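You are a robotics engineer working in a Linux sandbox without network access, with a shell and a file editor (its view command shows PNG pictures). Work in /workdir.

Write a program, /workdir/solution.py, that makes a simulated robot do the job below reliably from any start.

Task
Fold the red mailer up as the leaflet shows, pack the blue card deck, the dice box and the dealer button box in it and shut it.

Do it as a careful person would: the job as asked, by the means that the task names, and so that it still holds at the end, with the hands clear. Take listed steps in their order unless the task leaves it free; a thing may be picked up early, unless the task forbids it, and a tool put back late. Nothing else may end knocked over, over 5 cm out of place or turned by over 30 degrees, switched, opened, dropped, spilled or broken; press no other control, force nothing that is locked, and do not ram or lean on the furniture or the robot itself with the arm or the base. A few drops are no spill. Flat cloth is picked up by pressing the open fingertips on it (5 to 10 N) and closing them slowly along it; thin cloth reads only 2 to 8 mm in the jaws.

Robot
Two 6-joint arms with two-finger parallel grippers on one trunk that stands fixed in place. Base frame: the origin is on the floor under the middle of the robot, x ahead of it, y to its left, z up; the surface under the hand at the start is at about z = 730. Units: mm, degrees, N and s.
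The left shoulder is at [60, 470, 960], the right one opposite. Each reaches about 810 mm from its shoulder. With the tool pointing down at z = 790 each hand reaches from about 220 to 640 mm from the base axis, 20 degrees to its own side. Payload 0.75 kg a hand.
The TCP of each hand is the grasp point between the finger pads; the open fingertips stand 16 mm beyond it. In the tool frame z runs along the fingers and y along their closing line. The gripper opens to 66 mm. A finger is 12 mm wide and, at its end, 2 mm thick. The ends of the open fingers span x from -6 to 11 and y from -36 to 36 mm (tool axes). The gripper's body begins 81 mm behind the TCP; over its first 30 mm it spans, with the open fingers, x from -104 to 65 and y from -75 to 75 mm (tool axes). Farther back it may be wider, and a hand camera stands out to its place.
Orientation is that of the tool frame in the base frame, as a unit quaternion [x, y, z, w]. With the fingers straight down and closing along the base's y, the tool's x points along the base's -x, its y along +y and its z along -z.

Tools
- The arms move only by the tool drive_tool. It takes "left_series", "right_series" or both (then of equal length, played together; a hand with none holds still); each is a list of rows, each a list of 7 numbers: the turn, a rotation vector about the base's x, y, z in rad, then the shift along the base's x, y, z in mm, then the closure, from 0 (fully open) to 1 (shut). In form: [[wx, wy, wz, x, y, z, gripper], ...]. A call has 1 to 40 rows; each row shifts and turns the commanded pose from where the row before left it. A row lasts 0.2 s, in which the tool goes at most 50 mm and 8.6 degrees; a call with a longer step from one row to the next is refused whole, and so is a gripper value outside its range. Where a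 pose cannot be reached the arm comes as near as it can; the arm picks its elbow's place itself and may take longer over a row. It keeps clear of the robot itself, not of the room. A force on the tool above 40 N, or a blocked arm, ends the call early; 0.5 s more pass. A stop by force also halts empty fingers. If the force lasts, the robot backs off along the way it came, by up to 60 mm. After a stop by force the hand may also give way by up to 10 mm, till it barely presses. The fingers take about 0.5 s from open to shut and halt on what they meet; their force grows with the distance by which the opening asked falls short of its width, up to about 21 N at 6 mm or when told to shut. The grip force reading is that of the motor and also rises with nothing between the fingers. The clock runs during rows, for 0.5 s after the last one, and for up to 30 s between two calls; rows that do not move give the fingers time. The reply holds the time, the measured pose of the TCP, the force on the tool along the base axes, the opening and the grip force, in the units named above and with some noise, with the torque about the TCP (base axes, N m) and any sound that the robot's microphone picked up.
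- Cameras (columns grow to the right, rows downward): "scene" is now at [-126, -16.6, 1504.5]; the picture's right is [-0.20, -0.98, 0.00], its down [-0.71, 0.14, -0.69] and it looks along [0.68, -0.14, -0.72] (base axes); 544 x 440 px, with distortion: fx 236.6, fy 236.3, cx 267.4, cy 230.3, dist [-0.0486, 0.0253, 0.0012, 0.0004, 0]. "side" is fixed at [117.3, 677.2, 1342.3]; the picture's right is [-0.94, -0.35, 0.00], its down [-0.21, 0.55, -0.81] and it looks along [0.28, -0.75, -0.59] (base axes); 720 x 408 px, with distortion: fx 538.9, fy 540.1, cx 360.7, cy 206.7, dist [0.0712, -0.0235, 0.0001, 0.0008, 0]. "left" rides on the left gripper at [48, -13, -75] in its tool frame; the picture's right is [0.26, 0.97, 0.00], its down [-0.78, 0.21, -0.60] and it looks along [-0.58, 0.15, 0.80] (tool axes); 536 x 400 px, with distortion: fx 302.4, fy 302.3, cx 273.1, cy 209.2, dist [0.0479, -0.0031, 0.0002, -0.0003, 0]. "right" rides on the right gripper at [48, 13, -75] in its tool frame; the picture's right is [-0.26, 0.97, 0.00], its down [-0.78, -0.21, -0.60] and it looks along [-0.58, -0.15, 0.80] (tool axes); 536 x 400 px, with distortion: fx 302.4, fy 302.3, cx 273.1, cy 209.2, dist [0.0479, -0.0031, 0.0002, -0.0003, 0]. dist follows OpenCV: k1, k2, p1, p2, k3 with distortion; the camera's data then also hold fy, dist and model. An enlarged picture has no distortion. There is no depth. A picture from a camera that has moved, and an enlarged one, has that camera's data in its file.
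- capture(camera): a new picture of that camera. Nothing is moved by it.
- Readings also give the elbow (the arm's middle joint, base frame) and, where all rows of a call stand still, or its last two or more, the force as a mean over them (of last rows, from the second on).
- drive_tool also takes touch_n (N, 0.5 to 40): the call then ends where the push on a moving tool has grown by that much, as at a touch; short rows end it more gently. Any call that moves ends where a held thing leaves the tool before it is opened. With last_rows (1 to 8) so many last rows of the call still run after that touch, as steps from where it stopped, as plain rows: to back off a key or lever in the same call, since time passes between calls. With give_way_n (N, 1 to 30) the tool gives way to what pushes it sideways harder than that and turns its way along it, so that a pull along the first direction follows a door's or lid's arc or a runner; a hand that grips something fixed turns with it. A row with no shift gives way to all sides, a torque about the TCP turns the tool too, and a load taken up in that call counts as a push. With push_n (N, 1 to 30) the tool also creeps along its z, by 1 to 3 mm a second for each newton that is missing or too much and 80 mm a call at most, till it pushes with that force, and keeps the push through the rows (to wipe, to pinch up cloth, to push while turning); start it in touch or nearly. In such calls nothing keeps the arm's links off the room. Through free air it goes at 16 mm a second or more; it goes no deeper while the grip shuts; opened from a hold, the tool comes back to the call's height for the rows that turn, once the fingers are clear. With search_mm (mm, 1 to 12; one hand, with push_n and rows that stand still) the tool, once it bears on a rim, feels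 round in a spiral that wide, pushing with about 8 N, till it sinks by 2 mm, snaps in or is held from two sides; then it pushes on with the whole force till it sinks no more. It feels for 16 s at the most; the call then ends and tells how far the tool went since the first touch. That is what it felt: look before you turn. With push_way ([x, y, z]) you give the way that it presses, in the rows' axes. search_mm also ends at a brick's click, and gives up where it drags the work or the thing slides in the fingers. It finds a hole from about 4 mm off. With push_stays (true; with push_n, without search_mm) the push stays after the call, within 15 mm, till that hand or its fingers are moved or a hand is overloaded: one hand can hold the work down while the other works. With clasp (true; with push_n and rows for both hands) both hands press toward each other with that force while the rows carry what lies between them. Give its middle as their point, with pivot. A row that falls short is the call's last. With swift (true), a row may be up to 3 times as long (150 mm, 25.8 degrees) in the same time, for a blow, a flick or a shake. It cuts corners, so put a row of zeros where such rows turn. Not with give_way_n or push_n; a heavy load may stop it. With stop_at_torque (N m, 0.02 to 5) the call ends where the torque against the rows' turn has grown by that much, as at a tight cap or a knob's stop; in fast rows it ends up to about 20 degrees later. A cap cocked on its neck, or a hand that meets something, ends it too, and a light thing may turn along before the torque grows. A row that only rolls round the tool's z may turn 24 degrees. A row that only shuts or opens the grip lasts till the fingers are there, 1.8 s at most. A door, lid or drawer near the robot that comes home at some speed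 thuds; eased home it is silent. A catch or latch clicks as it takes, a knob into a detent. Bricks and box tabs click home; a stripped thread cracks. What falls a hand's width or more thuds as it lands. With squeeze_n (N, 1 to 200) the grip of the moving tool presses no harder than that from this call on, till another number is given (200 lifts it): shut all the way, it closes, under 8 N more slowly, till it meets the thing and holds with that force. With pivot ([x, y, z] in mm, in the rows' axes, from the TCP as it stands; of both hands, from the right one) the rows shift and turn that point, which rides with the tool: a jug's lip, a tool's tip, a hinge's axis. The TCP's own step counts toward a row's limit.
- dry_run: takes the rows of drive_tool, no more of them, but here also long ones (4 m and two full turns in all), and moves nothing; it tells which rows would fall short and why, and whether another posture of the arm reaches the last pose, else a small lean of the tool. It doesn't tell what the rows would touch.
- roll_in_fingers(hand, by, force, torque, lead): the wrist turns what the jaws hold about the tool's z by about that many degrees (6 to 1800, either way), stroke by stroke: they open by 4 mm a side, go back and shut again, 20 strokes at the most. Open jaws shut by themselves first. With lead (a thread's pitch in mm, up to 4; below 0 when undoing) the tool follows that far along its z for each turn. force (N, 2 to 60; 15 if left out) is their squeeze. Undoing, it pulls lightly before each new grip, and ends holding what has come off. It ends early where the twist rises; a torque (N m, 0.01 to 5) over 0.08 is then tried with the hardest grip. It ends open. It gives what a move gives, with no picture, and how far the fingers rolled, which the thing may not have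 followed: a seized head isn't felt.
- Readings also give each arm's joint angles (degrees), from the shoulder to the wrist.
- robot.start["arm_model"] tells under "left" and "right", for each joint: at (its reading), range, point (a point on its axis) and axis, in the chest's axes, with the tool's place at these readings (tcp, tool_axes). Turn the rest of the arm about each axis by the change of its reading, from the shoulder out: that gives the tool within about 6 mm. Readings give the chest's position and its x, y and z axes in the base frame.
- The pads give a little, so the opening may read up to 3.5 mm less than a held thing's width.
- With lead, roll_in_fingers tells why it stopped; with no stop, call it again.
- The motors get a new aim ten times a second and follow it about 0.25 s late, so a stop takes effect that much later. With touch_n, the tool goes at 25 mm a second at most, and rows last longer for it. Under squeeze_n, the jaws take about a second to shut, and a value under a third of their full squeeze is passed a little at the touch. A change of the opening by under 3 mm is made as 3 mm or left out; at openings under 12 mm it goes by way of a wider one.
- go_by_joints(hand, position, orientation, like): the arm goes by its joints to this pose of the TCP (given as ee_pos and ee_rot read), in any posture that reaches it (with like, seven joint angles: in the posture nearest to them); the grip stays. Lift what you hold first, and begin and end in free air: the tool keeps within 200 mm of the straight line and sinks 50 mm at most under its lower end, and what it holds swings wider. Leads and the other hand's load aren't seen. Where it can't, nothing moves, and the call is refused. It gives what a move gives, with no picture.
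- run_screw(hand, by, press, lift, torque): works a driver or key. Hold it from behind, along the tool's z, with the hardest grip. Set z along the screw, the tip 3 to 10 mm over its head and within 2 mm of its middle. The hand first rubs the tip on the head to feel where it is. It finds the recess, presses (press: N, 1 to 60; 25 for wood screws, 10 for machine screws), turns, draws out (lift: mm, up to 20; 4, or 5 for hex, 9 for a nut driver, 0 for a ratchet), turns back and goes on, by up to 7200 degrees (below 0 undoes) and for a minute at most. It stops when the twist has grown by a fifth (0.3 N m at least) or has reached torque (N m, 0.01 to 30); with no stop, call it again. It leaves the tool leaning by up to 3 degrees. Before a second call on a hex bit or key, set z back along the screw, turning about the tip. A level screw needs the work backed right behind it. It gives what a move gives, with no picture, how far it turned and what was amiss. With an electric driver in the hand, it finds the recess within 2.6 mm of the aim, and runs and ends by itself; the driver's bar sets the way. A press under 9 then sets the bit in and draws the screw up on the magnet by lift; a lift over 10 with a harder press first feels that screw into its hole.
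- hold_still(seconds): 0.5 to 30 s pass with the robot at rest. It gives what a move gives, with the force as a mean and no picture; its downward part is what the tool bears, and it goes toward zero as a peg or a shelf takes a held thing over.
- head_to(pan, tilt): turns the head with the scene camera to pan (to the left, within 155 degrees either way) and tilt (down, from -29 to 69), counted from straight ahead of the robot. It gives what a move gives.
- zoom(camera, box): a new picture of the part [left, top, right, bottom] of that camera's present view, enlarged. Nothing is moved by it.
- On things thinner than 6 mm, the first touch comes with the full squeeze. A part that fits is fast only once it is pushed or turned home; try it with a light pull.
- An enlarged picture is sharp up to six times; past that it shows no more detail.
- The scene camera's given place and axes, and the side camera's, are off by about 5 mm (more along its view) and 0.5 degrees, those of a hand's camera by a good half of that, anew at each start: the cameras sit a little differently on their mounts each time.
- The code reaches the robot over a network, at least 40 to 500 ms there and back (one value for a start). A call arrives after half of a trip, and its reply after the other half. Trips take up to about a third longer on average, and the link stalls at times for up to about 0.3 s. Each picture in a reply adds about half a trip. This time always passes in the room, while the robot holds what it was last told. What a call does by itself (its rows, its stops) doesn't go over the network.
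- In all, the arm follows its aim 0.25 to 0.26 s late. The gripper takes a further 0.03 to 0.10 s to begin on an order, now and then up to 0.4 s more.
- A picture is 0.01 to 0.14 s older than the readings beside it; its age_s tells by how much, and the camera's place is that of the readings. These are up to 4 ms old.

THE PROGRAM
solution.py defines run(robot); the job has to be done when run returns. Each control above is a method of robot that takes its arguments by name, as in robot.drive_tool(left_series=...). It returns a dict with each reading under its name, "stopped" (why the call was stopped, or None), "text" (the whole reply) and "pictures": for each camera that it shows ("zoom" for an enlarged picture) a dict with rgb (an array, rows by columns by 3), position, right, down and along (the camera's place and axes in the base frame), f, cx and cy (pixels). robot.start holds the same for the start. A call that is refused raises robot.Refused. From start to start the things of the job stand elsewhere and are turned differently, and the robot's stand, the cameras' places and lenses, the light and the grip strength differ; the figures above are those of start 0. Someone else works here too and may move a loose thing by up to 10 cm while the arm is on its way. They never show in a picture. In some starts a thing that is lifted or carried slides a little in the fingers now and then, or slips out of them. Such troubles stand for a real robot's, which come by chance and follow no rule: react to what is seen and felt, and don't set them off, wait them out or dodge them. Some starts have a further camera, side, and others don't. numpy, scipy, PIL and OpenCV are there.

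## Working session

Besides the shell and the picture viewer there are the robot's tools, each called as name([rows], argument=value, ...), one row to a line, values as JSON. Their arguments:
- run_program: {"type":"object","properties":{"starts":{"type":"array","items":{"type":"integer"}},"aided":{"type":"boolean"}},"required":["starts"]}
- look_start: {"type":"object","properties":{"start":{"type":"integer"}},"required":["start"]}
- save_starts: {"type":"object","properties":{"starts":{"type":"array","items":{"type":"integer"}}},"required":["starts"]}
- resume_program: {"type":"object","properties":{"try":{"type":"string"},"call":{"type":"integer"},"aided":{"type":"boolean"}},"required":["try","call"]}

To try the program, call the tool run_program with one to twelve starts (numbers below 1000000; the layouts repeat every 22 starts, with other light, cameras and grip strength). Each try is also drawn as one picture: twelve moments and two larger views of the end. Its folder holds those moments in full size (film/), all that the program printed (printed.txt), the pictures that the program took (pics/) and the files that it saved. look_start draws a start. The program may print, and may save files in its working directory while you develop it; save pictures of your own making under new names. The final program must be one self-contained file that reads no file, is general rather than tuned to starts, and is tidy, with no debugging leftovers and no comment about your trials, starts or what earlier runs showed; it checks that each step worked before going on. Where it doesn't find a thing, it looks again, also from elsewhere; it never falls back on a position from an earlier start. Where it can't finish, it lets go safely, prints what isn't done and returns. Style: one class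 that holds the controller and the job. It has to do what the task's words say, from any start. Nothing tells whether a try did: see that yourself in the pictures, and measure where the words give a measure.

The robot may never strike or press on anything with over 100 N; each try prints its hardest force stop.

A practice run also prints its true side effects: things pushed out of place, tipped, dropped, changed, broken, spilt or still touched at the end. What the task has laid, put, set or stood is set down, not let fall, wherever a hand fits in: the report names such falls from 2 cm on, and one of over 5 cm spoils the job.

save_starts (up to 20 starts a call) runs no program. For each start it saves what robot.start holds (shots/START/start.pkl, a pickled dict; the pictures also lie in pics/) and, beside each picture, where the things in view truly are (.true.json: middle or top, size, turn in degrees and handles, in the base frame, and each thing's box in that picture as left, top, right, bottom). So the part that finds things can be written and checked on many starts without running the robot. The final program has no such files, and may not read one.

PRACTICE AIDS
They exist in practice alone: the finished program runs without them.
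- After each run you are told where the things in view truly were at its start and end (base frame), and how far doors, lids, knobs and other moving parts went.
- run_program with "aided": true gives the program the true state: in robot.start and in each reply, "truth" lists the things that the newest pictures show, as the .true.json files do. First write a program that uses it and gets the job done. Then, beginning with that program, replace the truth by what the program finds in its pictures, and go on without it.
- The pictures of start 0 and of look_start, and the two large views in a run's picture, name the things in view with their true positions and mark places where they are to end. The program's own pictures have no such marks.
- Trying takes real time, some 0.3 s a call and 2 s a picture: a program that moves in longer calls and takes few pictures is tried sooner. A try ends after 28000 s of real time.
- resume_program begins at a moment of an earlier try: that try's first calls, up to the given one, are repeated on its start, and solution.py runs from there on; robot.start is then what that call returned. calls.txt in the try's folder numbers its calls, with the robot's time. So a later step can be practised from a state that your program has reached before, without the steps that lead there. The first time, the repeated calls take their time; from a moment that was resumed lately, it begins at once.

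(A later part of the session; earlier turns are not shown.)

```bash
cd /workdir && cat src/f_walls.py src/z_end.py
```

```text
    # ---- Rolling the side walls in

    def side_finger(self, hand, v, w, tilt, grip=0, outer=False, force=0, back=0):
        """The waypoint for the inner or the outer fingertip at this hand's side wall; the tool leans out by `tilt`."""
        s = SIDE[hand]
        roll = rot_x(-s * np.radians(tilt))
        return self.at((-11, s * v, w), roll @ lean(back, 0), roll[:, 1], grip, s if outer else -s, force)

    def side_angles(self, hand, outer, knee):
        top = np.interp(knee, [0, 35, 70, 120, 150, 180], [0, 10, 35, 70, 95, 90])
        return {hand + ' outer': outer, hand + ' top': top, hand + ' inner': knee - top}

    def on_flap(self, hand, outer, knee, out):
        """v and w of the point under the inner wall that lies `out` from its crease."""
        s = SIDE[hand]
        _, v, w = self.spot(hand + ' inner', (0, s * (173 + out), -2.5), self.side_angles(hand, outer, knee))
        return s * v, w

    def nudge_front(self):
        """Pushes the front wall upright, so that its ears lie low enough for the side wall to roll over them."""
        def finger(u, w):
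            return self.at((u, -50, w), lean(8, 90), (0, 1, 0))

        self.move({'right': [finger(-125, 115), finger(-118, 45), finger(-90, 45)]})
        self.move({'right': [finger(-62, 45)]}, speed=6, rest=1)
        self.move({'right': [finger(-85, 55), finger(-85, 115)]})
        self.expect({'front': 85})

    def raise_side(self, hand):
        """Scoops a side flap up to the upright, which creases it to stand at about half of that."""
        s, panel = SIDE[hand], hand + ' inner'
        self.crease_flap(hand, panel, (0, s * 240), {hand + ' top': 17, panel: 31})
        _, edge, low = self.spot(panel, (0, s * 240, -CARD / 2)) * [1, s, 0.5]

        def scoop(v, w, tilt):
            return self.side_finger(hand, v, w, tilt, outer=True)

        self.move({hand: [scoop(edge + 20, low + 75, 30), scoop(edge + 19, low + 32, 50)]})
        self.goto({hand: [scoop(edge + 14, low + 1, 52)]}, 2)
        self.move({hand: [scoop(edge - 20, low, 52)]}, speed=6)
        arc = ((5, 18), (20, 25), (40, 25), (60, 25), (80, 28), (90, 35), (70, 25), (45, 18))
        self.move({hand: [scoop(*self.on_flap(hand, *bend, 45), 58) for bend in arc]}, speed=14)
        self.move({hand: [scoop(225, 85, 60), scoop(260, 80, 62)]}, speed=20)
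        self.expect(self.side_angles(hand, 45, 15))

    def hold_lid(self):
        """The left hand pinches lid and wing, stands the back wall upright and presses the mailer down."""
        def lid(back, bend, v, grip, force=0):
            return self.on('lid', {'back': back, 'lid': bend}, (182, v, 0), (0, -1, 0), (0, 0, -1), grip, force=force)

        back, bend = self.angle('back'), self.angle('lid')
        self.goto({'left': [lid(back, bend, 230, 0), lid(back, bend, 175, 0)]}, 4, spin=8)
        self.move({'left': [lid(back, bend, 72, 0)]}, speed=15)
        self.move({'left': [lid(back, bend, 72, 1)]}, rest=3)
        self.exits['left'] = [lid(91, -9, 72, 1)] + [lid(91, -9, 72, 0.3)] * 3 + [lid(91, -9, 200, 0.3)]
        self.move({'left': [lid(*np.add((back, bend), np.subtract((95, -11), (back, bend)) * t), 72, 1)
                            for t in (0.35, 0.7, 1)] + [lid(95, -11, 72, 1, 18)]}, speed=8, rest=1)
        self.expect({'back': 90, 'lid': -10})

    def hold_right_wall(self):
        wall = partial(self.wall_finger, 'right', tilt=0)
        if not self.hover({'right': [wall(80, 110, 0.55)]}):
            raise InterruptedError
        self.move({'right': [wall(80, 22, 0.55)]}, speed=12)
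        self.exits['right'] = [wall(95, 22, 1)] + [wall(80, 22, 0.55)] * 3 + [wall(80, 100, 0.55)]
        self.move({'right': [wall(95, 22, 1)] * 4 + [wall(95, 21, 1, 16)]}, rest=1)

    def bend_knee(self, hand):
        """The inner finger rolls the inner wall down into the box while the outer finger backs the outer wall.

        A second push, close to the crease, bends the wall's top as well."""
        def roll(knee, out, tilt, firm=False):
            v, w = self.on_flap(hand, 90, knee, out)
            grip = max(0, 1 - (100.5 - v) / np.cos(np.radians(tilt)) / OPENING)
            force = np.array([0, -2 * SIDE[hand], -130 / (out + 5) * np.sin(np.radians(knee))]) * firm
            return self.side_finger(hand, v, w, tilt, grip, force=force, back=np.interp(tilt, [10, 30, 54], [16, 5, 0]))

        def push(outer, knee, out, grip):
            return self.side_finger(hand, *self.on_flap(hand, outer, knee, out), 61, grip)

        self.exits[hand] = [self.side_finger(hand, 80, 130, 10, 0.3, back=10)]
        self.move({hand: [self.side_finger(hand, 250, w, 62, 0.35) for w in (115, 60)]}, speed=20)
        self.move({hand: [push(*key) for key in ((32, 12, 28, 0.35), (42, 15, 30, 0.35), (55, 20, 29, 0.2),
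                                                 (72, 25, 27, 0), (90, 30, 25, 0))]}, speed=12)
        self.move({hand: [roll(*key) for key in ((45, 27, 54), (60, 29, 47), (75, 32, 38), (90, 35, 28), (105, 39, 21),
                                                 (118, 42, 16))]}, speed=4)
        self.move({hand: [roll(103, 40, 22), roll(92, 29, 29), roll(92, 18, 32)]}, speed=4, spin=3)
        self.move({hand: [roll(*key, firm=True) for key in ((107, 19, 29), (121, 21, 22), (135, 24, 13), (150, 27, 3))]},
                  speed=3, spin=3)
        if self.miss(hand)[2] > 15:
            raise InterruptedError

    def wall_finger(self, hand, v, w, grip, force=0, tilt=-2):
        return self.side_finger(hand, v, w, tilt, grip, force=force, back=16)

    def double_side(self, hand):
        """Pinches the rolled wall shut round its ears."""
        inner = partial(self.wall_finger, hand)
        self.move({hand: [inner(74, 44, 0.6, tilt=0), inner(62, 30, 0.4), inner(60, 10, 0.38)]}, speed=6, rest=1)
        self.exits[hand] = [inner(78, 24, 0.55)] * 3 + [inner(78, 95, 0.55)]
        for _ in range(3):
            self.move({hand: [inner(94, 11, 1)]}, rest=4)
            if self.width(hand) < 11:
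                break
            self.move({hand: [inner(78, 10, 0.62)]}, rest=1)

    def latch_side(self, hand):
        """Strokes the doubled wall down till its tabs click into the floor, and presses it home."""
        inner = partial(self.wall_finger, hand)
        self.exits[hand] = [inner(78, 24, 0.55)] * 3 + [inner(78, 95, 0.55)]
        for squeeze in (12, 15, 17):
            if self.clicks:
                break
            self.move({hand: [inner(85, 12, 0.7), inner(85, 36, 0.7)]}, speed=6, rest=1, squeeze_n=200)
            self.move({hand: [inner(94, 36, 1)]}, rest=5, squeeze_n=16)
            with suppress(InterruptedError):
                self.move({hand: [inner(94, w, 1, 1.7 * squeeze) for w in (33, 22)]}, speed=1.5, squeeze_n=squeeze)
        self.move({hand: [inner(94, 24, 1), inner(83, 24, 0.65)]}, rest=1, squeeze_n=200)
        self.move({hand: [inner(83, 88, 0.65, tilt=0)]}, speed=12)
        self.exits[hand] = [inner(92.5, 95, 1, tilt=0)]
        self.goto({hand: [inner(92.5, 88, 1, tilt=0)]}, 1.5)
        for force in (22, 26, 28):
            press = [inner(92.5, w, 1, f, tilt=0) for w, f in ((80, 0), (73, 0), (72, force))]
            self.move({hand: press}, speed=4, rest=2)
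            if self.clicks > 1:
                break
        self.expect({hand + ' outer': 90, hand + ' top': 87, hand + ' inner': 93, 'front': 90,
                     hand + ' front ear': 90, hand + ' back ear': 90})

    def roll_side(self, hand):
        """Rolls a side wall over its two ears and locks it in the floor."""
        self.look({hand + ' outer': (0, 95), hand + ' inner': (0, 110)})
        doubled = self.angle(hand + ' outer') > 80
        if doubled and (self.clicks > 1 or self.attempt > 4):
            self.expect({hand + ' outer': 90, hand + ' top': 90, hand + ' inner': 90, 'front': 89, 'back': 90,
                         hand + ' front ear': 90, hand + ' back ear': 90}, 0.05)
            self.clicks = 0
            return True
        if not self.is_at(SQUARE):
            self.carry_box(SQUARE)
            return False
        if hand == 'left':
            self.hold_right_wall()
        elif self.angle('right outer') < 25 or self.angle('front') < 83:
            self.pin_floor('left')
            self.nudge_front()
        if self.angle(hand + ' outer') < 25:
            self.raise_side(hand)
        if hand == 'right':
            if 'left' in self.exits:
                self.release('left')
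            self.look({'back': (45, 95)})
            self.hold_lid()
        self.look({hand + ' outer': (0, 95)})
        if doubled:
            self.goto({hand: [self.wall_finger(hand, 85, w, 0.7) for w in (130, 90)]})
            self.latch_side(hand)
        elif self.angle(hand + ' outer') >= 25:
            self.clicks = 0
            self.bend_knee(hand)
            self.double_side(hand)
            self.latch_side(hand)
        self.release(hand)
        self.release(OTHER[hand])
        return False

    # ---- Packing

    def seen_in_box(self, name):
        """How far a thing in the mailer lies from its berth: along u, along v and in degrees; None if it isn't seen there."""
        top = BERTHS[name][2] + THINGS[name][2]
        place = match_thing(self.mailer_view(), name, self.point((0, 0, top)), 65)
        if place is not None:
            u, v, _ = self.local(np.r_[place[:2], 0])
            if abs(u) < 50 and abs(v) < 80:
                return np.array([u - BERTHS[name][0], v - BERTHS[name][1], wrap(place[2] - self.state[2], symmetry(name))])

    def berth_pose(self, u, v, w, grip=1, force=0):
        return self.at((u, v, w), lean(self.slant, 0), (0, 1, 0), grip, force=force)

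    def lay_in(self, name, hand, ahead):
        """From over its berth, sets down a held thing that is gripped `ahead` of its middle."""
        (u, v, rest), wide = np.add(BERTHS[name], (ahead, 0, 0)), max(0, 1 - (THINGS[name][1] + 10) / OPENING)
        self.exits[hand] = [self.berth_pose(u, v, rest + 4, grip) for grip in (1, wide, wide, wide)]
        self.exits[hand] += [self.berth_pose(*place, wide) for place in
                             ((u - 2, v, rest + 35), (-6, v, 105), (-20, SIDE[hand] * 200, 130))]
        self.carry(name, hand, [self.berth_pose(u, v, rest + 25)], 1.5, 10)
        self.move({hand: [self.berth_pose(u, v, rest + 4), self.berth_pose(u, v, rest + 3, 1, 3)]}, speed=5, rest=1)

    def bring_in(self, name):
        """Picks a thing up, lifts it over the side wall, and looks how it sits in the fingers before setting it down."""
        hand = 'left' if self.find_thing(name)[1] > 0 else 'right'
        s, v = SIDE[hand], BERTHS[name][1]
        if self.pick(name, hand):
            self.exits[hand] = [self.berth_pose(-8, s * 195, *step) for step in ((95, 1), (4, 1), (4, 0), (4, 0), (4, 0), (60, 0))]
            p, R = self.aim[hand]
            self.carry(name, hand, [(p + 12 * UP, R, 1, 0), self.berth_pose(40, s * 250, 32), self.berth_pose(-8, s * 195, 32)])
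            self.look()
            self.carry(name, hand, [self.berth_pose(-10, s * 190, 95)])
            self.carry(name, hand, [self.berth_pose(-4, v, 95)], 2)
            tip = self.point(self.tip(hand))
            seen = match_thing(self.capture(hand), name, tip + UP * (THINGS[name][2] - 4), 20)
            ahead = 0 if seen is None else np.clip(self.tip(hand)[0] - self.local(np.r_[seen[:2], 0])[0], -8, 10)
            self.carry(name, hand, [self.berth_pose(ahead - 4, v, 95)], 3)
            self.lay_in(name, hand, ahead)
        self.release(hand)

    def shift_in_box(self, name, off):
        """Takes up a thing that lies off its berth and sets it down anew."""
        hand, (u, v, rest) = 'left' if BERTHS[name][1] > 0 else 'right', np.add(BERTHS[name], (*off[:2], 0))
        place, wide = np.r_[self.point((0, v, 0))[:2], self.state[2] + off[2]], max(0, 1 - (THINGS[name][1] + 12) / OPENING)
        self.goto({hand: [self.berth_pose(-20, SIDE[hand] * 200, 130, wide), self.berth_pose(-6, v, 105, wide)]})
        self.exits[hand] = [self.berth_pose(-6, v, 105, wide)]
        if self.grasp(name, hand, place, rest, wide):
            self.lay_in(name, hand, np.clip(-u, -8, 10))
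        else:
            self.exits[hand].append(self.berth_pose(-6, v, 105, wide))
        self.release(hand)

    def pack(self, name):
        """Sets a thing down in the mailer, clear of where the wings and the tuck flap go."""
        self.look()
        self.slant, off = 21, self.seen_in_box(name)
        if off is not None:
            reach = np.abs(rot_z(np.radians(off[2]))[:2, :2]) @ THINGS[name][:2] / 2
            if reach[0] - off[0] < 51 and abs(off[1]) < 12 or self.attempt > 5:
                return True
        if not self.is_at(SQUARE):
            self.carry_box(SQUARE)
        elif off is None:
            self.bring_in(name)
        else:
            self.shift_in_box(name, off)
        return False

    # ---- Shutting the lid

    def hold_front(self, hand):
        """Pinches the front wall and presses the mailer down."""
        s = SIDE[hand]

        def wall(w, grip, force=0, u=-59, v=0):
            return self.at((u, v, w), lean(22, -90 * s), (-s, 0, 0), grip, force=force)

        if not self.hover({hand: [wall(115, 0.55, u=-70, v=200 * s), wall(105, 0.55)]}):
            raise InterruptedError
        self.move({hand: [wall(42, 0.55)]}, speed=12)
        self.exits[hand] = [wall(42, 1)] + [wall(42, 0.55)] * 3 + [wall(100, 0.55), wall(115, 0.55, u=-70, v=200 * s)]
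        self.move({hand: [wall(42, 1)] * 4 + [wall(41, 1, 20)]}, rest=1)

    def fold_tuck(self):
        """The right hand pinches the tuck flap from the side and rolls it far over."""
        start, bend = self.angle('tuck'), self.angle('lid')

        def tuck(angle, v, grip):
            return self.on('tuck', {'lid': bend, 'tuck': angle}, (281.5, -v, 0), (0, 1, 0), (0, 0, -1), grip)

        self.goto({'right': [tuck(start, 200, 0.2), tuck(start, 110, 0.2)]}, 4, spin=8)
        self.move({'right': [tuck(start, 61, 0.2)]}, speed=15)
        self.move({'right': [tuck(start, 61, 1)]}, rest=3)
        self.exits['right'] = [tuck(62, 61, 0.5)] * 3 + [tuck(62, 200, 0.5)]
        self.move({'right': [tuck(angle, 61, 1) for angle in (*np.linspace(start, 120, 7), 120, 100, 80, 62)]}, speed=8)
        self.release('right')
        self.expect({'tuck': 61})

    def fold_wing(self, hand):
        """Pushes a wing round with one finger and pinches it flat on the lid."""
        s, bend = SIDE[hand], self.angle('lid')

        def finger(v, off, grip=0, along=55, front=True, give=0):
            return self.on('lid', {'lid': bend + give}, (127 + along, s * v, off), (0, -s, 0), (0, 0, -s), grip, -s * front)

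        path = []
        for angle in (0, 20, 40, 60, 80, 100, 120, 140, 155):
            v, off, _ = rot_z(np.radians(angle)) @ (np.interp(angle, [0, 90, 155], [43, 38, 30]), -2.5, 0)
            path.append(finger(87 + v, off, along=np.interp(angle, [0, 40, 100], [41, 43, 55]),
                               give=np.interp(angle, [0, 20, 40, 70, 100, 150], [0, 12, 16, 11, 3, -6])))
        self.goto({hand: [finger(210, -22, along=50), finger(130, -20, along=41)]}, 4, spin=8)
        self.move({hand: path}, speed=8)
        self.exits[hand] = [finger(63, 2, front=False)] * 4 + [finger(200, 2, front=False)]
        self.move({hand: [finger(63, 2, 1)]}, rest=4)
        self.release(hand)
        self.expect({hand + ' wing': 93})

    def fold_flaps(self):
        """Folds the tuck flap and both wings of the lid in."""
        self.look({'lid': (-30, 20), 'tuck': (0, 90), 'left wing': (0, 110), 'right wing': (0, 110)})
        tuck, right, left = self.angle('tuck') < 48, self.angle('right wing') < 80, self.angle('left wing') < 80
        if not (tuck or right or left):
            return True
        if not self.is_at(SQUARE):
            self.carry_box(SQUARE)
        elif tuck or right:
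            self.hold_front('left')
            if tuck:
                self.fold_tuck()
                self.look({'lid': (-30, 20)})
            if right:
                self.fold_wing('right')
            self.release('left')
        else:
            self.hold_front('right')
            self.fold_wing('left')
            self.release('right')
        return False

    def look_at_lid(self):
        """Looks at the lid from the side as well, since from the head a half open lid looks shut."""
        self.move({'right': [self.at((55, -250, 205), (0.34, 0.93, -0.25), (0.76, -0.37, -0.54), 0)]}, speed=30, spin=8, rest=2)
        self.look({'lid': (-30, 95), 'tuck': (30, 100)}, ['right'])
        self.retire('right')

    def lid_grip(self, angle, grip=0.8, v=61, load=False, brace=0):
        """The waypoint for the right hand round lid and wing; with `load` it bears the crease and keeps the box down."""
        force = (-brace, 0, -load * 3.8 / np.sin(np.radians(max(angle, 20))))
        return self.on('lid', {'lid': angle}, (199, -v, 2 if grip == 1 else 5), (-0.47, 1, 0), (0, 0, -1), grip, force=force)

    def lower_lid(self):
        """The right hand rolls the lid to where the tuck flap can still swing over the front wall.

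        It pinches hard only for that moment, since a wing that is pressed flat for long stays bent too far."""
        start = self.angle('lid')
        wide = 0 if start < 35 else 0.35
        if start < 5:
            self.hold_front('left')
        self.goto({'right': [self.lid_grip(start, wide, v) for v in (240, 130)]}, spin=8)
        self.move({'right': [self.lid_grip(start, wide)]}, speed=8)
        self.exits['right'] = [self.lid_grip(start, wide)] * 3 + [self.lid_grip(start, wide, 200)]
        self.move({'right': [self.lid_grip(start)] * 3})
        if start < 5:
            self.release('left')
        self.exits['right'] = [self.lid_grip(48, 0.6)] * 3 + [self.lid_grip(48, 0.6, 200)]
        roll = [self.lid_grip(angle, 1, load=True) for angle in (*np.linspace(start, 48, 9), 48)]
        self.move({'right': [self.lid_grip(start, 1), *roll, self.lid_grip(48, load=True)]}, spin=8, rest=1)
        self.expect({'right wing': 158, 'lid': 47}, 3)
        self.follow()

    def tuck_in(self):
        """The left hand bends the tuck flap in and keeps it there till it has passed behind the front wall."""
        def tuck(lid, angle, out=38, off=0, force=0):
            R, p = fold(self.angles({'lid': lid, 'tuck': angle}))['tuck']
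            return self.at(R @ (241.5 + out, -44, -2.5 - off) + p, lean(42, -16), (0, 1, 0), force=R[:, 2] * force)

        lid, start, keys = self.angle('lid'), self.angle('tuck'), ((52, 124), (60, 123), (66, 120))
        roll = [self.lid_grip(angle, load=True, brace=3) for angle, _ in keys] + [self.lid_grip(66, load=True)]
        way_out = [self.lid_grip(66, 0.72)] * 2 + [self.lid_grip(66, 0.72, 170)]
        self.goto({'left': [self.at((-135, 30, 145), lean(35, 0), (0, 1, 0)), tuck(lid, start, off=22)]}, 2.5)
        self.move({'right': [self.lid_grip(48, load=True, brace=brace) for brace in [0] * 6 + [1, 1, 1, 2, 2]],
                   'left': [tuck(lid, angle, force=angle / 20) for angle in np.linspace(start, 124, 6)]},
                  speed=6, rest=1)
        self.expect({'tuck': 118})
        self.follow()
        self.move({'right': roll[:-1], 'left': [tuck(*key, force=6) for key in keys]}, speed=3, rest=1)
        self.exits['right'] = way_out
        self.move({'right': roll[-1:], 'left': [tuck(66, 112, 30, 25), tuck(66, 112, -30, 30)]}, speed=10)
        self.expect({'lid': 66, 'tuck': 105, 'right wing': 97})

    def press_lid(self):
        """The left hand takes the lid over, with its tuck flap behind the front wall, and presses it home."""
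        def top(angle, off=0, force=0):
            return self.at(self.spot('lid', (217, 0, -2.5 - off), {'lid': angle}), lean(8, -60), (0, 1, 0), force=force)

        start = min(self.angle('lid'), 87)
        self.move({'left': [top(start, 25)]}, speed=15)
        self.move({'left': [top(start, 0, 2)]}, speed=5)
        if 'right' in self.exits:
            self.release('right')
        self.exits['left'] = [top(90), top(90, 60)]
        keys = ((74, 4), (81, 5), (87, 5), (90, 8), (90, 15))
        self.move({'left': [top(angle, 0, force) for angle, force in keys if angle > start]}, speed=4, rest=2)
        self.release('left')
        self.expect({'lid': 85, 'tuck': 85})

    def shut_lid(self):
        """Rolls the lid down and tucks its flap in; after a new look, presses it home once more."""
        self.look_at_lid()
        if self.angle('lid') > 56:
            self.press_lid()
            self.look_at_lid()
            return self.angle('lid') > 86
        if self.is_at(SQUARE) or self.angle('lid') > 5:
            self.lower_lid()
            self.tuck_in()
            self.press_lid()
        else:
            self.carry_box(SQUARE)
        return False

    # ---- The job

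    def plan(self):
        """The steps. Each looks at how things stand, tells if it is done, and if not, makes one attempt."""
        return [('finding the mailer', self.calibrate),
                *((f'setting the {name} aside', partial(self.set_aside, name)) for name in THINGS),
                ('turning the blank', self.turn_blank),
                ('the front wall', self.fold_front),
                ('the back wall', self.fold_back),
                ('turning the mailer back', self.square_up),
                ('the ears', self.fold_ears),
                *((f'the {hand} wall', partial(self.roll_side, hand)) for hand in ('right', 'left')),
                *((f'packing the {name}', partial(self.pack, name)) for name in THINGS),
                ('the wings and the tuck flap', self.fold_flaps),
                ('shutting the lid', self.shut_lid)]

    def let_go(self):
        for hand in sorted(SIDE, key=lambda hand: hand in self.exits):
            for _ in range(3):
                try:
                    self.release(hand)
                    break
                except InterruptedError:
                    continue

    def persist(self, step):
        for self.attempt in range(10):
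            try:
                if step():
                    return
            except InterruptedError:
                self.let_go()
        raise RuntimeError('no attempt worked')

    def work(self):
        plan = self.plan()
        for k, (_, step) in enumerate(plan):
            try:
                self.persist(step)
            except RuntimeError as trouble:
                self.let_go()
                print(f'Stopped: {trouble}. Not done: ' + ', '.join(name for name, _ in plan[k:]) + '.')
                return
        print('The mailer is folded, packed and shut.')


def run(robot):
    Packer(robot).work()
```

```bash
cd /workdir && cat src/b_motion.py src/c_see.py; cat runs/065_start24/say.txt | head -80
```

```text
class Packer:
    """Drives the two arms, keeps track of the mailer and does the job."""

    def __init__(self, robot):
        self.robot = robot
        self.now = robot.start
        self.errors = {'left': np.zeros(21), 'right': np.zeros(21), 'scene': np.zeros(6)}
        self.press = {h: np.zeros(3) for h in SIDE}
        self.grip = {h: 1 - self.width(h) / OPENING for h in SIDE}
        self.command, self.aim, self.wish, self.way = {}, {}, {}, {}
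        for h in SIDE:
            self.resync(h)
        self.scene = self.leaflet = None
        self.state = np.zeros(3 + len(CREASES))
        self.slack = np.full(len(CREASES), 0.3)
        self.things = {}
        self.clicks = 0
        self.exits = {}
        self.slant = 0
        self.attempt = 0

    # ---- Moving the arms

    def joints(self, hand):
        return np.radians(np.delete(self.now[hand + '_joint angles'], 2))

    def width(self, hand):
        return self.now[hand + '_gripper_width']

    def pose(self, hand):
        return bent(hand, self.joints(hand), self.errors[hand])

    def resync(self, hand):
        """Takes up the arm's command anew from its readings; unless it rests on the work, the arm has sagged."""
        q = self.joints(hand)
        self.command[hand] = forward(hand, q + (self.press[hand][2] > -12) * SAG * weight_torque(hand, q))
        self.aim[hand], self.wish[hand], self.way[hand] = self.pose(hand), q, np.zeros(6)
        self.press[hand] = np.zeros(3)

    def steps(self, hand, path, speed, spin):
        """Cuts a path of waypoints into steps of one row each."""
        (p, R), g, f = self.aim[hand], self.grip[hand], self.press[hand]
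        out = []
        for p1, R1, g1, f1 in path:
            g1 = g if g1 is None else g1
            f1 = -f1 * UP if np.isscalar(f1) else np.asarray(f1, float)
            q, q1 = inverse(hand, p, R), inverse(hand, p1, R1)
            w = turn_of(R1 @ R.T)
            by_joints = np.degrees(np.linalg.norm(w)) > 35 or abs(q1[5] - q[5]) > np.pi
            swing = np.degrees(max(np.linalg.norm(w), by_joints * abs(q1[5] - q[5]) * 1.2))
            n = int(np.ceil(max(np.linalg.norm(p1 - p) / speed, swing / spin, np.linalg.norm(f1 - f) / 5, 1)))
            for k in np.arange(1, n + 1) / n:
                Rk = forward(hand, q + (q1 - q) * k)[1] if by_joints else turn(w * k) @ R
                out.append((p + (p1 - p) * k, Rk, g1, f + (f1 - f) * k))
            p, R, g, f = p1, R1, g1, f1
        return out

    def rows(self, hand, steps):
        """Rows that bring the true tool to the steps, making up for the joints' errors, sag, friction and give."""
        rows, errors = [], self.errors[hand]
        for p, R, g, f in steps:
            q = inverse(hand, p - errors[12:15], R)
            load = weight_torque(hand, q)
            _, _, at, axes = chain(hand, q)
            push = np.cross(axes, p + R[:, 2] * TIP - at) @ f / 1000
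            q = q - errors[:6] + errors[6:12] * load
            self.way[hand] = np.clip(self.way[hand] + (q - self.wish[hand]) / np.radians(0.1), -1, 1)
            goal_p, goal_R = forward(hand, q + SAG * load + PLAY * self.way[hand] + GIVE * push)
            last_p, last_R = self.command[hand]
            w, d = turn_of(goal_R @ last_R.T), goal_p - last_p
            w, d = w / max(1, np.linalg.norm(w) / 0.149), d / max(1, np.linalg.norm(d) / 49.5)
            rows.append([float(x) for x in (*w, *d, np.clip(g, 0, 1))])
            self.command[hand] = last_p + d, turn(w) @ last_R
            self.wish[hand], self.aim[hand], self.grip[hand], self.press[hand] = q, (p, R), g, f
        return rows

    def move(self, paths, speed=25, spin=6, rest=0, **options):
        """Plays a path for each hand in `paths`. A stop by force or a refusal raises InterruptedError."""
        steps = {h: self.steps(h, path, speed, spin) for h, path in paths.items()}
        n = max(len(s) for s in steps.values()) + rest
        for i in range(0, n, 40):
            series = {h + '_series': self.rows(h, (s + s[-1:] * n)[i:min(n, i + 40)]) for h, s in steps.items()}
            try:
                self.now = self.robot.drive_tool(**series, **options)
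            except self.robot.Refused as reason:
                for h in steps:
                    self.resync(h)
                raise InterruptedError from reason
            text, stopped = self.now['text'], self.now['stopped']
            self.clicks += text.count('click')
            ahead = {h: steps.get(h, [])[i:] or [(*self.aim[h], None, self.press[h])] for h in SIDE}
            for h in SIDE:
                if stopped or h in steps and 'out of reach' in text:
                    self.resync(h)
            if stopped and 'held thing' in text:
                return self.move({h: self.remaining(h, ahead[h]) for h in SIDE}, speed, spin, rest, **options)
            if stopped:
                raise InterruptedError

    def remaining(self, hand, steps):
        """The steps from the one nearest to the tool on."""
        return steps[np.argmin([np.linalg.norm(step[0] - self.aim[hand][0]) for step in steps]):]

    def learn(self, hand):
        """Folds what the joints missed in free air into the command."""
        miss = np.clip(self.joints(hand) - self.wish[hand], -0.02, 0.02)
        self.command[hand] = forward(hand, inverse(hand, *self.command[hand]) + miss * np.abs(self.way[hand]))
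        self.wish[hand] = self.wish[hand] + miss

    def miss(self, hand):
        return self.pose(hand)[0] - self.aim[hand][0]

    def goto(self, paths, tolerance=3.0, tries=2, **options):
        """A move through free air that is corrected till it ends within the tolerance."""
        for _ in range(tries + 1):
            self.move(paths, **options)
            for h in paths:
                self.learn(h)
            paths = {h: [(*self.aim[h], None, 0)] for h in paths if np.linalg.norm(self.miss(h)) > tolerance}
            options = {'rest': 1}
            if not paths:
                break

    def point(self, uvw):
        """A point given in the mailer's axes, in the base frame."""
        return rot_z(np.radians(self.state[2])) @ np.asarray(uvw, float) + [*self.state[:2], TABLE]

    def local(self, point):
        return (point - self.point((0, 0, 0))) @ rot_z(np.radians(self.state[2]))

    def at(self, uvw, fingers, closing, grip=1, finger=0, force=0):
        """The waypoint with a fingertip at uvw: that on the tool's side `finger` (1 or -1), or their middle (0).

        All is in the mailer's axes; a force that is a plain number presses down."""
        M = rot_z(np.radians(self.state[2]))
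        R = M @ frame(fingers, closing)
        force = force if np.isscalar(force) else M @ np.asarray(force, float)
        return self.point(uvw) - R @ [0, finger * OPENING / 2 * (1 - grip), TIP], R, grip, force

    def on(self, panel, angles, point, fingers, closing, grip=1, finger=0, force=0):
        """Like `at`, but with place and directions in the axes of a panel, folded with these angles."""
        R, p = fold(self.angles(angles))[panel]
        return self.at(R @ point + p, R @ fingers, R @ closing, grip, finger, force)

    def tip(self, hand, finger=0):
        """Where that fingertip truly is, in the mailer's axes."""
        p, R = self.pose(hand)
        return self.local(p + R @ [0, finger * self.width(hand) / 2, TIP])

    def retire(self, *hands, out=400, ahead=300):
        """Takes the hands up and aside, out of the head camera's way."""
        paths = {}
        for h in hands:
            p, R = self.aim[h]
            aside = np.array([ahead, SIDE[h] * out, 930.0])
            paths[h] = [(np.array([*p[:2], max(p[2], 880)]), R, None, 0), (aside, frame(-UP, (0, 1, 0)), None, 0)]
        self.move(paths, speed=35, spin=8)
        for h in hands:
            if np.linalg.norm(self.miss(h)) > 13:
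                self.resync(h)

    def release(self, *hands):
        """Takes the hands off the work, by the way out noted for them or else backward, and retires them."""
        for h in hands:
            p, R = self.aim[h]
            self.move({h: self.exits.pop(h, None) or [(p - 50 * R[:, 2], R, None, 0)]}, speed=14, squeeze_n=200)
        self.retire(*hands)

    # ---- Seeing

    def robot_pieces(self):
        """Convex clouds of points that hold both arms and the plate that they stand on."""
        pieces = [np.array(PLATE_EDGE)]
        for h in SIDE:
            p, R = self.pose(h)
            pieces += [part @ R.T + p for part in hand_parts(h, self.width(h))]
            shoulder, _, elbow, wrist = chain(h, self.joints(h))[2][:4]
            for a, b in ((shoulder, elbow), (elbow, wrist)):
                pieces.append(np.vstack([block((-38, 38), (-38, 38), (-38, 38)) + c for c in np.linspace(a, b, 4)]))
        return pieces

    def view(self, camera, picture):
        """A picture without distortion, with its camera's true place, its map of red card and its clear pixels."""
        rgb, f, centre = picture['rgb'].astype('f4'), picture['f'], np.array([picture['cx'], picture['cy']])
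        clear = np.ones(rgb.shape[:2], 'f4')
        if 'dist' in picture:
            lens, ideal = (np.array([[f, 0, centre[0]], [0, fy, centre[1]], [0, 0, 1]]) for fy in (picture['fy'], f))
            rgb, clear = (cv2.undistort(image, lens, np.asarray(picture['dist']), None, ideal) for image in (rgb, clear))
        given = picture['position'], np.array([picture[k] for k in ('right', 'down', 'along')])
        q = self.joints(camera) if camera in SIDE else None
        view = dict(camera=camera, rgb=rgb, f=f, centre=centre, given=given, joints=q,
                    spread=np.repeat([1.5, 0.006] if camera in SIDE else [0.05, 0.0001], 3))
        view['place'], view['axes'] = true_camera(view, self.errors[camera])
        for piece in self.robot_pieces():
            ahead = piece[(piece - view['place']) @ view['axes'][2] > 12]
            if len(ahead) > 2:
                cv2.fillConvexPoly(clear, cv2.convexHull(np.round(project(view, ahead)).astype('i4')), 0)
        view['clear'] = cv2.erode(clear, np.ones((7, 7), 'u1'))
        if camera == 'scene' and self.leaflet:
            view['clear'] *= redraw(self.leaflet['card'], self.leaflet, view, clear.shape[::-1]) < 0.2
        redness = (rgb[..., 0] - rgb[..., 1]) / (rgb[..., 0] + rgb[..., 1] + 8)
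        shown = redness[view['clear'] > 0.5]
        red, plain = np.median(np.r_[shown[shown > 0.34], 0.5]), np.median(np.r_[shown[shown < 0.12], 0.0])
        view['card'] = np.clip((redness - plain) / (red - plain) * 1.4 - 0.2, 0, 1).astype('f4')
        return view

    def capture(self, camera):
        return self.view(camera, self.robot.capture(camera=camera)['pictures'][camera])

    def enlarge(self, points, margin=30):
        """The head camera's enlarged view of the given points."""
        whole, seen = self.scene['size'], project(self.scene, points)
        part = max((np.ptp(seen, axis=0) + margin * self.scene['f'] / 450) / whole)
        half = whole / 2 * min(part, 1)
        middle = np.clip((seen.min(0) + seen.max(0)) / 2, half, whole - half)
        box = [float(x) for x in (*middle - half, *middle + half)]
        return self.view('scene', self.robot.zoom(camera='scene', box=box)['pictures']['zoom'])

    def mailer_view(self, margin=30):
        turns, shifts = placed_panels(self.state)
        corners = np.vstack([np.array(p[3]) @ R[:, :2].T + s for p, R, s in zip(PANELS.values(), turns, shifts)])
        corners = np.vstack([corners, *(self.point((0, 0, 0)) + [0, 200 * s, 0] for s in SIDE.values())])
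        return self.enlarge(np.maximum(corners, [220, -2000, 0]), margin)

    def table_view(self):
        return self.enlarge(block((220, 620), (-430, 430), (TABLE, TABLE)))

    def angle(self, crease):
        return self.state[3 + CREASES.index(crease)]

    def angles(self, changes=()):
        return {**dict(zip(CREASES, self.state[3:])), **dict(changes)}

    def spot(self, panel, point, changes=()):
        R, p = fold(self.angles(changes))[panel]
        return R @ point + p

    def expect(self, angles, slack=8):
        """Notes the angles at which creases should now stand, and how surely, for the next look to start from."""
        for crease, angle in angles.items():
            self.state[3 + CREASES.index(crease)] = angle
            self.slack[CREASES.index(crease)] = slack

    def settle(self, views, state, ranges):
        """Fits the mailer near `state`, trying each crease in `ranges` at all of its angles there."""
        expected, spread = state, np.r_[15, 15, 6, self.slack]
        state = fit_mailer(views, state, np.r_[spread[:3], np.minimum(self.slack, 1.5)], [(4, 32), (2, 12)])[0]
        for _ in range(2):
            for crease, (low, high) in ranges.items():
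                k = 3 + CREASES.index(crease)
                trials = np.tile(state, (int((high - low) / 5) + 2, 1))
                trials[1:, k] = np.linspace(low, high, len(trials) - 1)
                state = min(trials, key=lambda trial: mismatch(views, trial) + 1.5 * abs(trial[k] - expected[k]))
            state, _, _, good, share = fit_mailer(views, state, spread, [(3, 18), (2, 10), (1, 6), (1, 4)])
        return state, share * (good > 50)

    def look(self, ranges=None, hands=()):
        """Brings the mailer's state up to date; where it isn't found as expected, it is searched for."""
        ranges = ranges or {}
        for attempt in range(3):
            views = [self.mailer_view(30 + 60 * attempt)] + [self.capture(h) for h in (SIDE if attempt else hands)]
            state, share = self.settle(views, self.state, ranges)
            if share < 0.68:
                headings = self.state[2] + np.arange(-48, 49, 6)
                other = self.settle(views, search_mailer(self.table_view(), self.state, headings), ranges)
                state, share = max((state, share), other, key=lambda fit: fit[1])
            if share > 0.55:
                self.state = state
                return
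        raise RuntimeError('the mailer is not seen as it should be')

    def follow(self):
        """Brings only the mailer's place up to date, for when the hands hide too much to tell its creases."""
        self.state[:3] = self.settle([self.mailer_view()], self.state, {})[0][:3]

    def hover(self, paths_of, tolerance=6):
        """Brings hands over the mailer and looks again; tells if it still lies where it did."""
        before = self.state[:3].copy()
        self.goto(paths_of, tolerance, speed=30, spin=8)
        self.look()
        return np.abs(self.state[:3] - before).max() < 8

    def find_blank(self):
        """Finds the flat blank anywhere on the table; gives the head camera's view of it."""
        for _ in range(3):
            self.state = search_mailer(self.table_view(), self.state, range(-180, 180, 6))
            view = self.mailer_view(50)
            view['spread'] = CAMERA_SPREAD['scene']
            self.state, _, _, good, share = fit_mailer([view], self.state, np.r_[30, 30, 10, self.slack], FIRST_PASSES)
            if good > 100 and share > 0.6:
                return view
        raise RuntimeError('the flat mailer is not found')

    def sighting(self, view):
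        """Where a camera truly is by its view of the flat blank, and how firmly that is known; None if unclear."""
        place, axes = true_camera(view, self.errors[view['camera']])
        view = dict(view, place=place, axes=axes, spread=np.repeat([20, 0.07], 3))
        for nudge in np.vstack([np.zeros(3), axes * 0.09, axes * -0.09]):
            start = shifted(view, np.r_[0, 0, 0, nudge])
            _, error, cover, good, share = fit_mailer([start], self.state, np.full(len(self.state), 1e-3), FIRST_PASSES)
            if good > 60 and share > 0.75:
                found = shifted(start, error[0])
                scatter = np.diag(np.repeat([0.5, 0.002], 3) ** 2) * (view['camera'] in SIDE)
                return view, found['place'], found['axes'], np.linalg.inv(np.linalg.cholesky(cover[-6:, -6:] + scatter))

    def solve_errors(self, views):
        """Sets the errors of arms and cameras, and the blank's pose, that best explain the views; tells if they do."""
        sightings = [s for s in map(self.sighting, views) if s]
        spread = np.r_[np.tile(np.r_[ARM_SPREAD, CAMERA_SPREAD['hand']], 2), CAMERA_SPREAD['scene'], 15, 15, 2]
        middle = np.array([*self.state[:2], 0])

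        def split(x):
            left, right, scene, blank = np.split(x * spread, [21, 42, 48])
            return {'left': left, 'right': right, 'scene': scene}, blank

        def misses(x):
            errors, blank = split(x)
            M, out = rot_z(np.radians(blank[2])), []
            for view, place, axes, firmness in sightings:
                p, A = true_camera(view, errors[view['camera']])
                out.append(firmness @ np.r_[p - M @ (place - middle) - middle - [*blank[:2], 0], turn_of(A.T @ axes @ M.T)])
            return np.array(out)

        x, weights = np.zeros(len(spread)), np.ones((len(sightings), 1))
        for _ in range(3):
            x = least_squares(lambda x: np.r_[x, (misses(x) * weights).ravel()], x, method='lm', ftol=1e-3).x
            weights = 1 / np.sqrt(1 + (misses(x) ** 2).mean(1, keepdims=True) / 3)
        self.errors, blank = split(x)
        self.state[:3] += blank
        sound = [s[0]['camera'] for s, weight in zip(sightings, weights) if weight > 0.6]
        return 'scene' in sound and min(map(sound.count, SIDE)) >= 5

    def note_leaflet(self):
        """Notes where the head camera sees the leaflet's red drawings, so as not to take them for card later."""
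        view = self.enlarge(block((640, 680), (-280, 280), (TABLE + 20, TABLE + 240)), 0)
        blank = cv2.dilate(draw_mailer(view, self.state, 1)[0], np.ones((9, 9), 'u1'))
        red = (view['card'] > 0.3) * (blank == 0) * view['clear']
        red[max(0, int(project(view, (605, 0, TABLE))[1])):] = 0
        self.leaflet = dict(view, rgb=None, card=cv2.dilate(red, np.ones((3, 3), 'u1')))

    def calibrate(self):
        """Each hand looks at the flat blank from several poses, which tells where hands and cameras truly are."""
        self.robot.head_to(pan=0, tilt=58)
        self.retire(*SIDE)
        whole = self.capture('scene')
        self.scene = {key: whole[key] for key in ('place', 'axes', 'f', 'centre')}
        self.scene['size'] = np.array(whole['clear'].shape[::-1], float)
        for _ in range(4):
            views = [self.find_blank()]
            across = np.clip(self.point((70, 0, 0))[1], -60, 60)
            for hand, s in SIDE.items():
                mirror = np.array([1, s, 1])
                for place, fingers, closing in SURVEY:
                    goal = place * mirror + [0, across, 0], frame(fingers * mirror, closing * mirror * s), 0, 0
                    self.move({hand: [goal]}, speed=35, spin=8, rest=2)
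                    views.append(self.capture(hand))
                self.retire(hand)
            before = self.state.copy()
            self.find_blank()
            if np.abs(self.state - before)[:3].max() < 2.5:
                self.solve_errors(views)
                sound = self.solve_errors(views)
                self.aim = {h: self.pose(h) for h in SIDE}
                if sound:
                    self.note_leaflet()
                    return True
        raise RuntimeError('the hands could not be calibrated on the flat mailer')

    def find_thing(self, name):
        """Searches the table for a thing; gives its x, y and bearing."""
        top = TABLE + THINGS[name][2]
        sides = (1, -1) if self.things.get(name, (0, 1 if name == 'blue card deck' else -1))[1] > 0 else (-1, 1)
        for out, ahead in ((500, 230), (180, 250), (330, 480), (400, 300)):
            for s in sides:
                view = self.enlarge(block((200, 660), (-30 * s, 640 * s), (top, top)), 0)
                place = match_thing(view, name, np.array([400, 300 * s, top]), 340)
                if place is not None:
                    self.things[name] = place
                    return place
            self.retire(*SIDE, out=out, ahead=ahead)
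        raise RuntimeError(f'the {name} is not found')
== 15 shutting the lid call 416 real 0
 419 t1043 look look_at_lid [0.88] [374.9   0.6   2.5] err [ 1.9 -1.4 -0.5] F=89 B=89 LID=-5 TK=58 LFE=90 LBE=90 LW=93 LO=90 LT=87 LI=93 RFE=90 RBE=90 RW=94 RO=90 RT=87(-5) RI=93(+6)
 422 t1055 look hover [0.87] [375.    0.6   2.7] err [ 2.  -1.4 -0.3] F=89 B=89 LID=-4 TK=58 LFE=90 LBE=90 LW=93 LO=90 LT=87(-6) LI=93(+7) RFE=90 RBE=90 RW=93 RO=90 RT=87(-5) RI=93
 447 t1129 look look_at_lid [0.7] [407.1  -8.3 -14.8] err [ 2.1 -2.3 -0.8] F=89 B=89 LID=55(+3) TK=39(-6) LFE=90 LBE=90 LW=93 LO=90 LT=87 LI=93 RFE=90 RBE=90 RW=90(-9) RO=90 RT=87(-5) RI=93(+6)
  !! 457 tuck_in 1568 ['right hand out of reach, approached as far as the arm can: row 2 (row 2: joint 4 at its end (1 is at the shoulder); short by 5.0 mm and 2.0 degrees)']
  !! 458 tuck_in 1570 ['right hand out of reach, approached as far as the arm can: row 1 (row 1: joint 4 at its end (1 is at the shoulder); short by 13.0 mm and 4.0 degrees)']
  !! 461 release 622 ['right hand out of reach, approached as far as the arm can: row 1 (row 1: joint 4 at its end (1 is at the shoulder); short by 7.0 mm and 3.0 degrees)']
 469 t1186 look look_at_lid [0.26, 0.65] [507.9  49.5  -1.2] err [ 1.9 -2.5 -0.2] F=89 B=89 LID=52 TK=53(-5) LFE=90 LBE=90 LW=80(-13) LO=90 LT=87(-6) LI=93 RFE=90 RBE=90 RW=97(-4) RO=90 RT=87(-5) RI=93(+6)
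 493 t1256 look look_at_lid [0.66, 0.66] [571.8 114.5  -0.7] err [ 2.8 -3.5 -0.7] F=89 B=89 LID=56(+3) TK=47 LFE=90 LBE=90 LW=78 LO=90 LT=87 LI=93 RFE=90 RBE=90 RW=96(-6) RO=90 RT=87(-5) RI=93(+6)
 502 t1289 look look_at_lid [0.74] [571.2 114.4  -0.8] err [ 2.2 -3.6 -0.8] F=89 B=89 LID=57(+3) TK=45 LFE=90 LBE=90 LW=78 LO=90 LT=87 LI=93 RFE=90 RBE=90 RW=89(-13) RO=90 RT=87(-5) RI=93(+5)
 506 t1301 look look_at_lid [0.75] [571.3 114.4  -0.8] err [ 2.3 -3.6 -0.8] F=89 B=89 LID=57(+3) TK=46 LFE=90 LBE=90 LW=78 LO=90 LT=87 LI=93 RFE=90 RBE=90 RW=89(-13) RO=90 RT=87(-5) RI=93(+5)
 515 t1332 look look_at_lid [0.73] [570.5 114.4  -0.8] err [ 2.5 -3.6 -0.8] F=89 B=89 LID=57(+3) TK=45 LFE=90 LBE=90 LW=78 LO=90 LT=87 LI=93 RFE=90 RBE=90 RW=89(-13) RO=90 RT=87(-5) RI=93(+5)
 519 t1344 look look_at_lid [0.73] [570.6 114.3  -0.9] err [ 2.6 -3.7 -0.9] F=89 B=89 LID=57(+3) TK=45 LFE=90 LBE=90 LW=78 LO=90 LT=87 LI=93 RFE=90 RBE=90 RW=89(-13) RO=90 RT=87(-5) RI=93(+5)
 528 t1375 look look_at_lid [0.74] [569.9 114.1  -0.9] err [ 2.9 -3.9 -0.9] F=89 B=89 LID=57(+3) TK=45 LFE=90 LBE=90 LW=77 LO=90 LT=87 LI=93 RFE=90 RBE=90 RW=89(-13) RO=90 RT=87(-5) RI=93(+5)
 532 t1388 look look_at_lid [0.73] [569.9 114.3  -0.8] err [ 2.9 -3.7 -0.8] F=89 B=89 LID=57(+3) TK=46 LFE=90 LBE=90 LW=78 LO=90 LT=87 LI=93 RFE=90 RBE=90 RW=89(-13) RO=90 RT=87(-5) RI=93(+5)
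 541 t1419 look look_at_lid [0.75] [569.1 114.2  -0.9] err [ 2.1 -2.8  0.1] F=89 B=89 LID=57(+3) TK=45 LFE=90 LBE=90 LW=77 LO=90 LT=87 LI=93 RFE=90 RBE=90 RW=89(-13) RO=90 RT=87(-5) RI=93(+5)
 545 t1431 look look_at_lid [0.73] [569.2 114.2  -0.9] err [ 2.2 -2.8  0.1] F=89 B=89 LID=57(+3) TK=45 LFE=90 LBE=90 LW=77 LO=90 LT=87 LI=93 RFE=90 RBE=90 RW=89(-13) RO=90 RT=87(-5) RI=93(+5)
 554 t1462 look look_at_lid [0.75] [568.2 114.2  -1. ] err [ 2.2 -2.8 -0. ] F=89 B=89 LID=57 TK=45 LFE=90 LBE=90 LW=77 LO=90 LT=87 LI=93 RFE=90 RBE=90 RW=89(-13) RO=90 RT=87(-5) RI=93(+5)
 558 t1474 look look_at_lid [0.72] [568.3 114.2  -1.1] err [ 2.3 -2.8 -0.1] F=90 B=89 LID=57(+3) TK=44 LFE=90 LBE=90 LW=77 LO=90 LT=87 LI=93 RFE=90 RBE=90 RW=89(-13) RO=90 RT=87(-5) RI=93(+5)
 567 t1505 look look_at_lid [0.73] [567.9 114.1  -1.1] err [ 1.9 -2.9 -0.1] F=90 B=90 LID=57(+3) TK=44 LFE=90 LBE=90 LW=77 LO=90 LT=87 LI=93 RFE=90 RBE=90 RW=89(-13) RO=90 RT=87(-5) RI=93(+5)
 571 t1518 look look_at_lid [0.74] [568.  114.1  -1.1] err [ 2.  -2.9 -0.1] F=90 B=90 LID=57 TK=45 LFE=90 LBE=90 LW=77 LO=90 LT=87 LI=93 RFE=90 RBE=90 RW=89(-13) RO=90 RT=87(-5) RI=93(+5)
 580 t1549 look look_at_lid [0.74] [567.1 114.1  -1.2] err [ 2.1 -2.9 -0.2] F=90 B=90 LID=57 TK=44 LFE=90 LBE=90 LW=77 LO=90 LT=87 LI=93 RFE=90 RBE=90 RW=89(-13) RO=90 RT=87(-5) RI=93(+5)
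FAILED Traceback (most recent call last):
  File "solution.py", line 1736, in work
    s.persist(step)
    ~~~~~~~~~^^^^^^
  File "solution.py", line 1636, in persist
    raise RuntimeError('no attempt worked')
RuntimeError: no attempt worked
```

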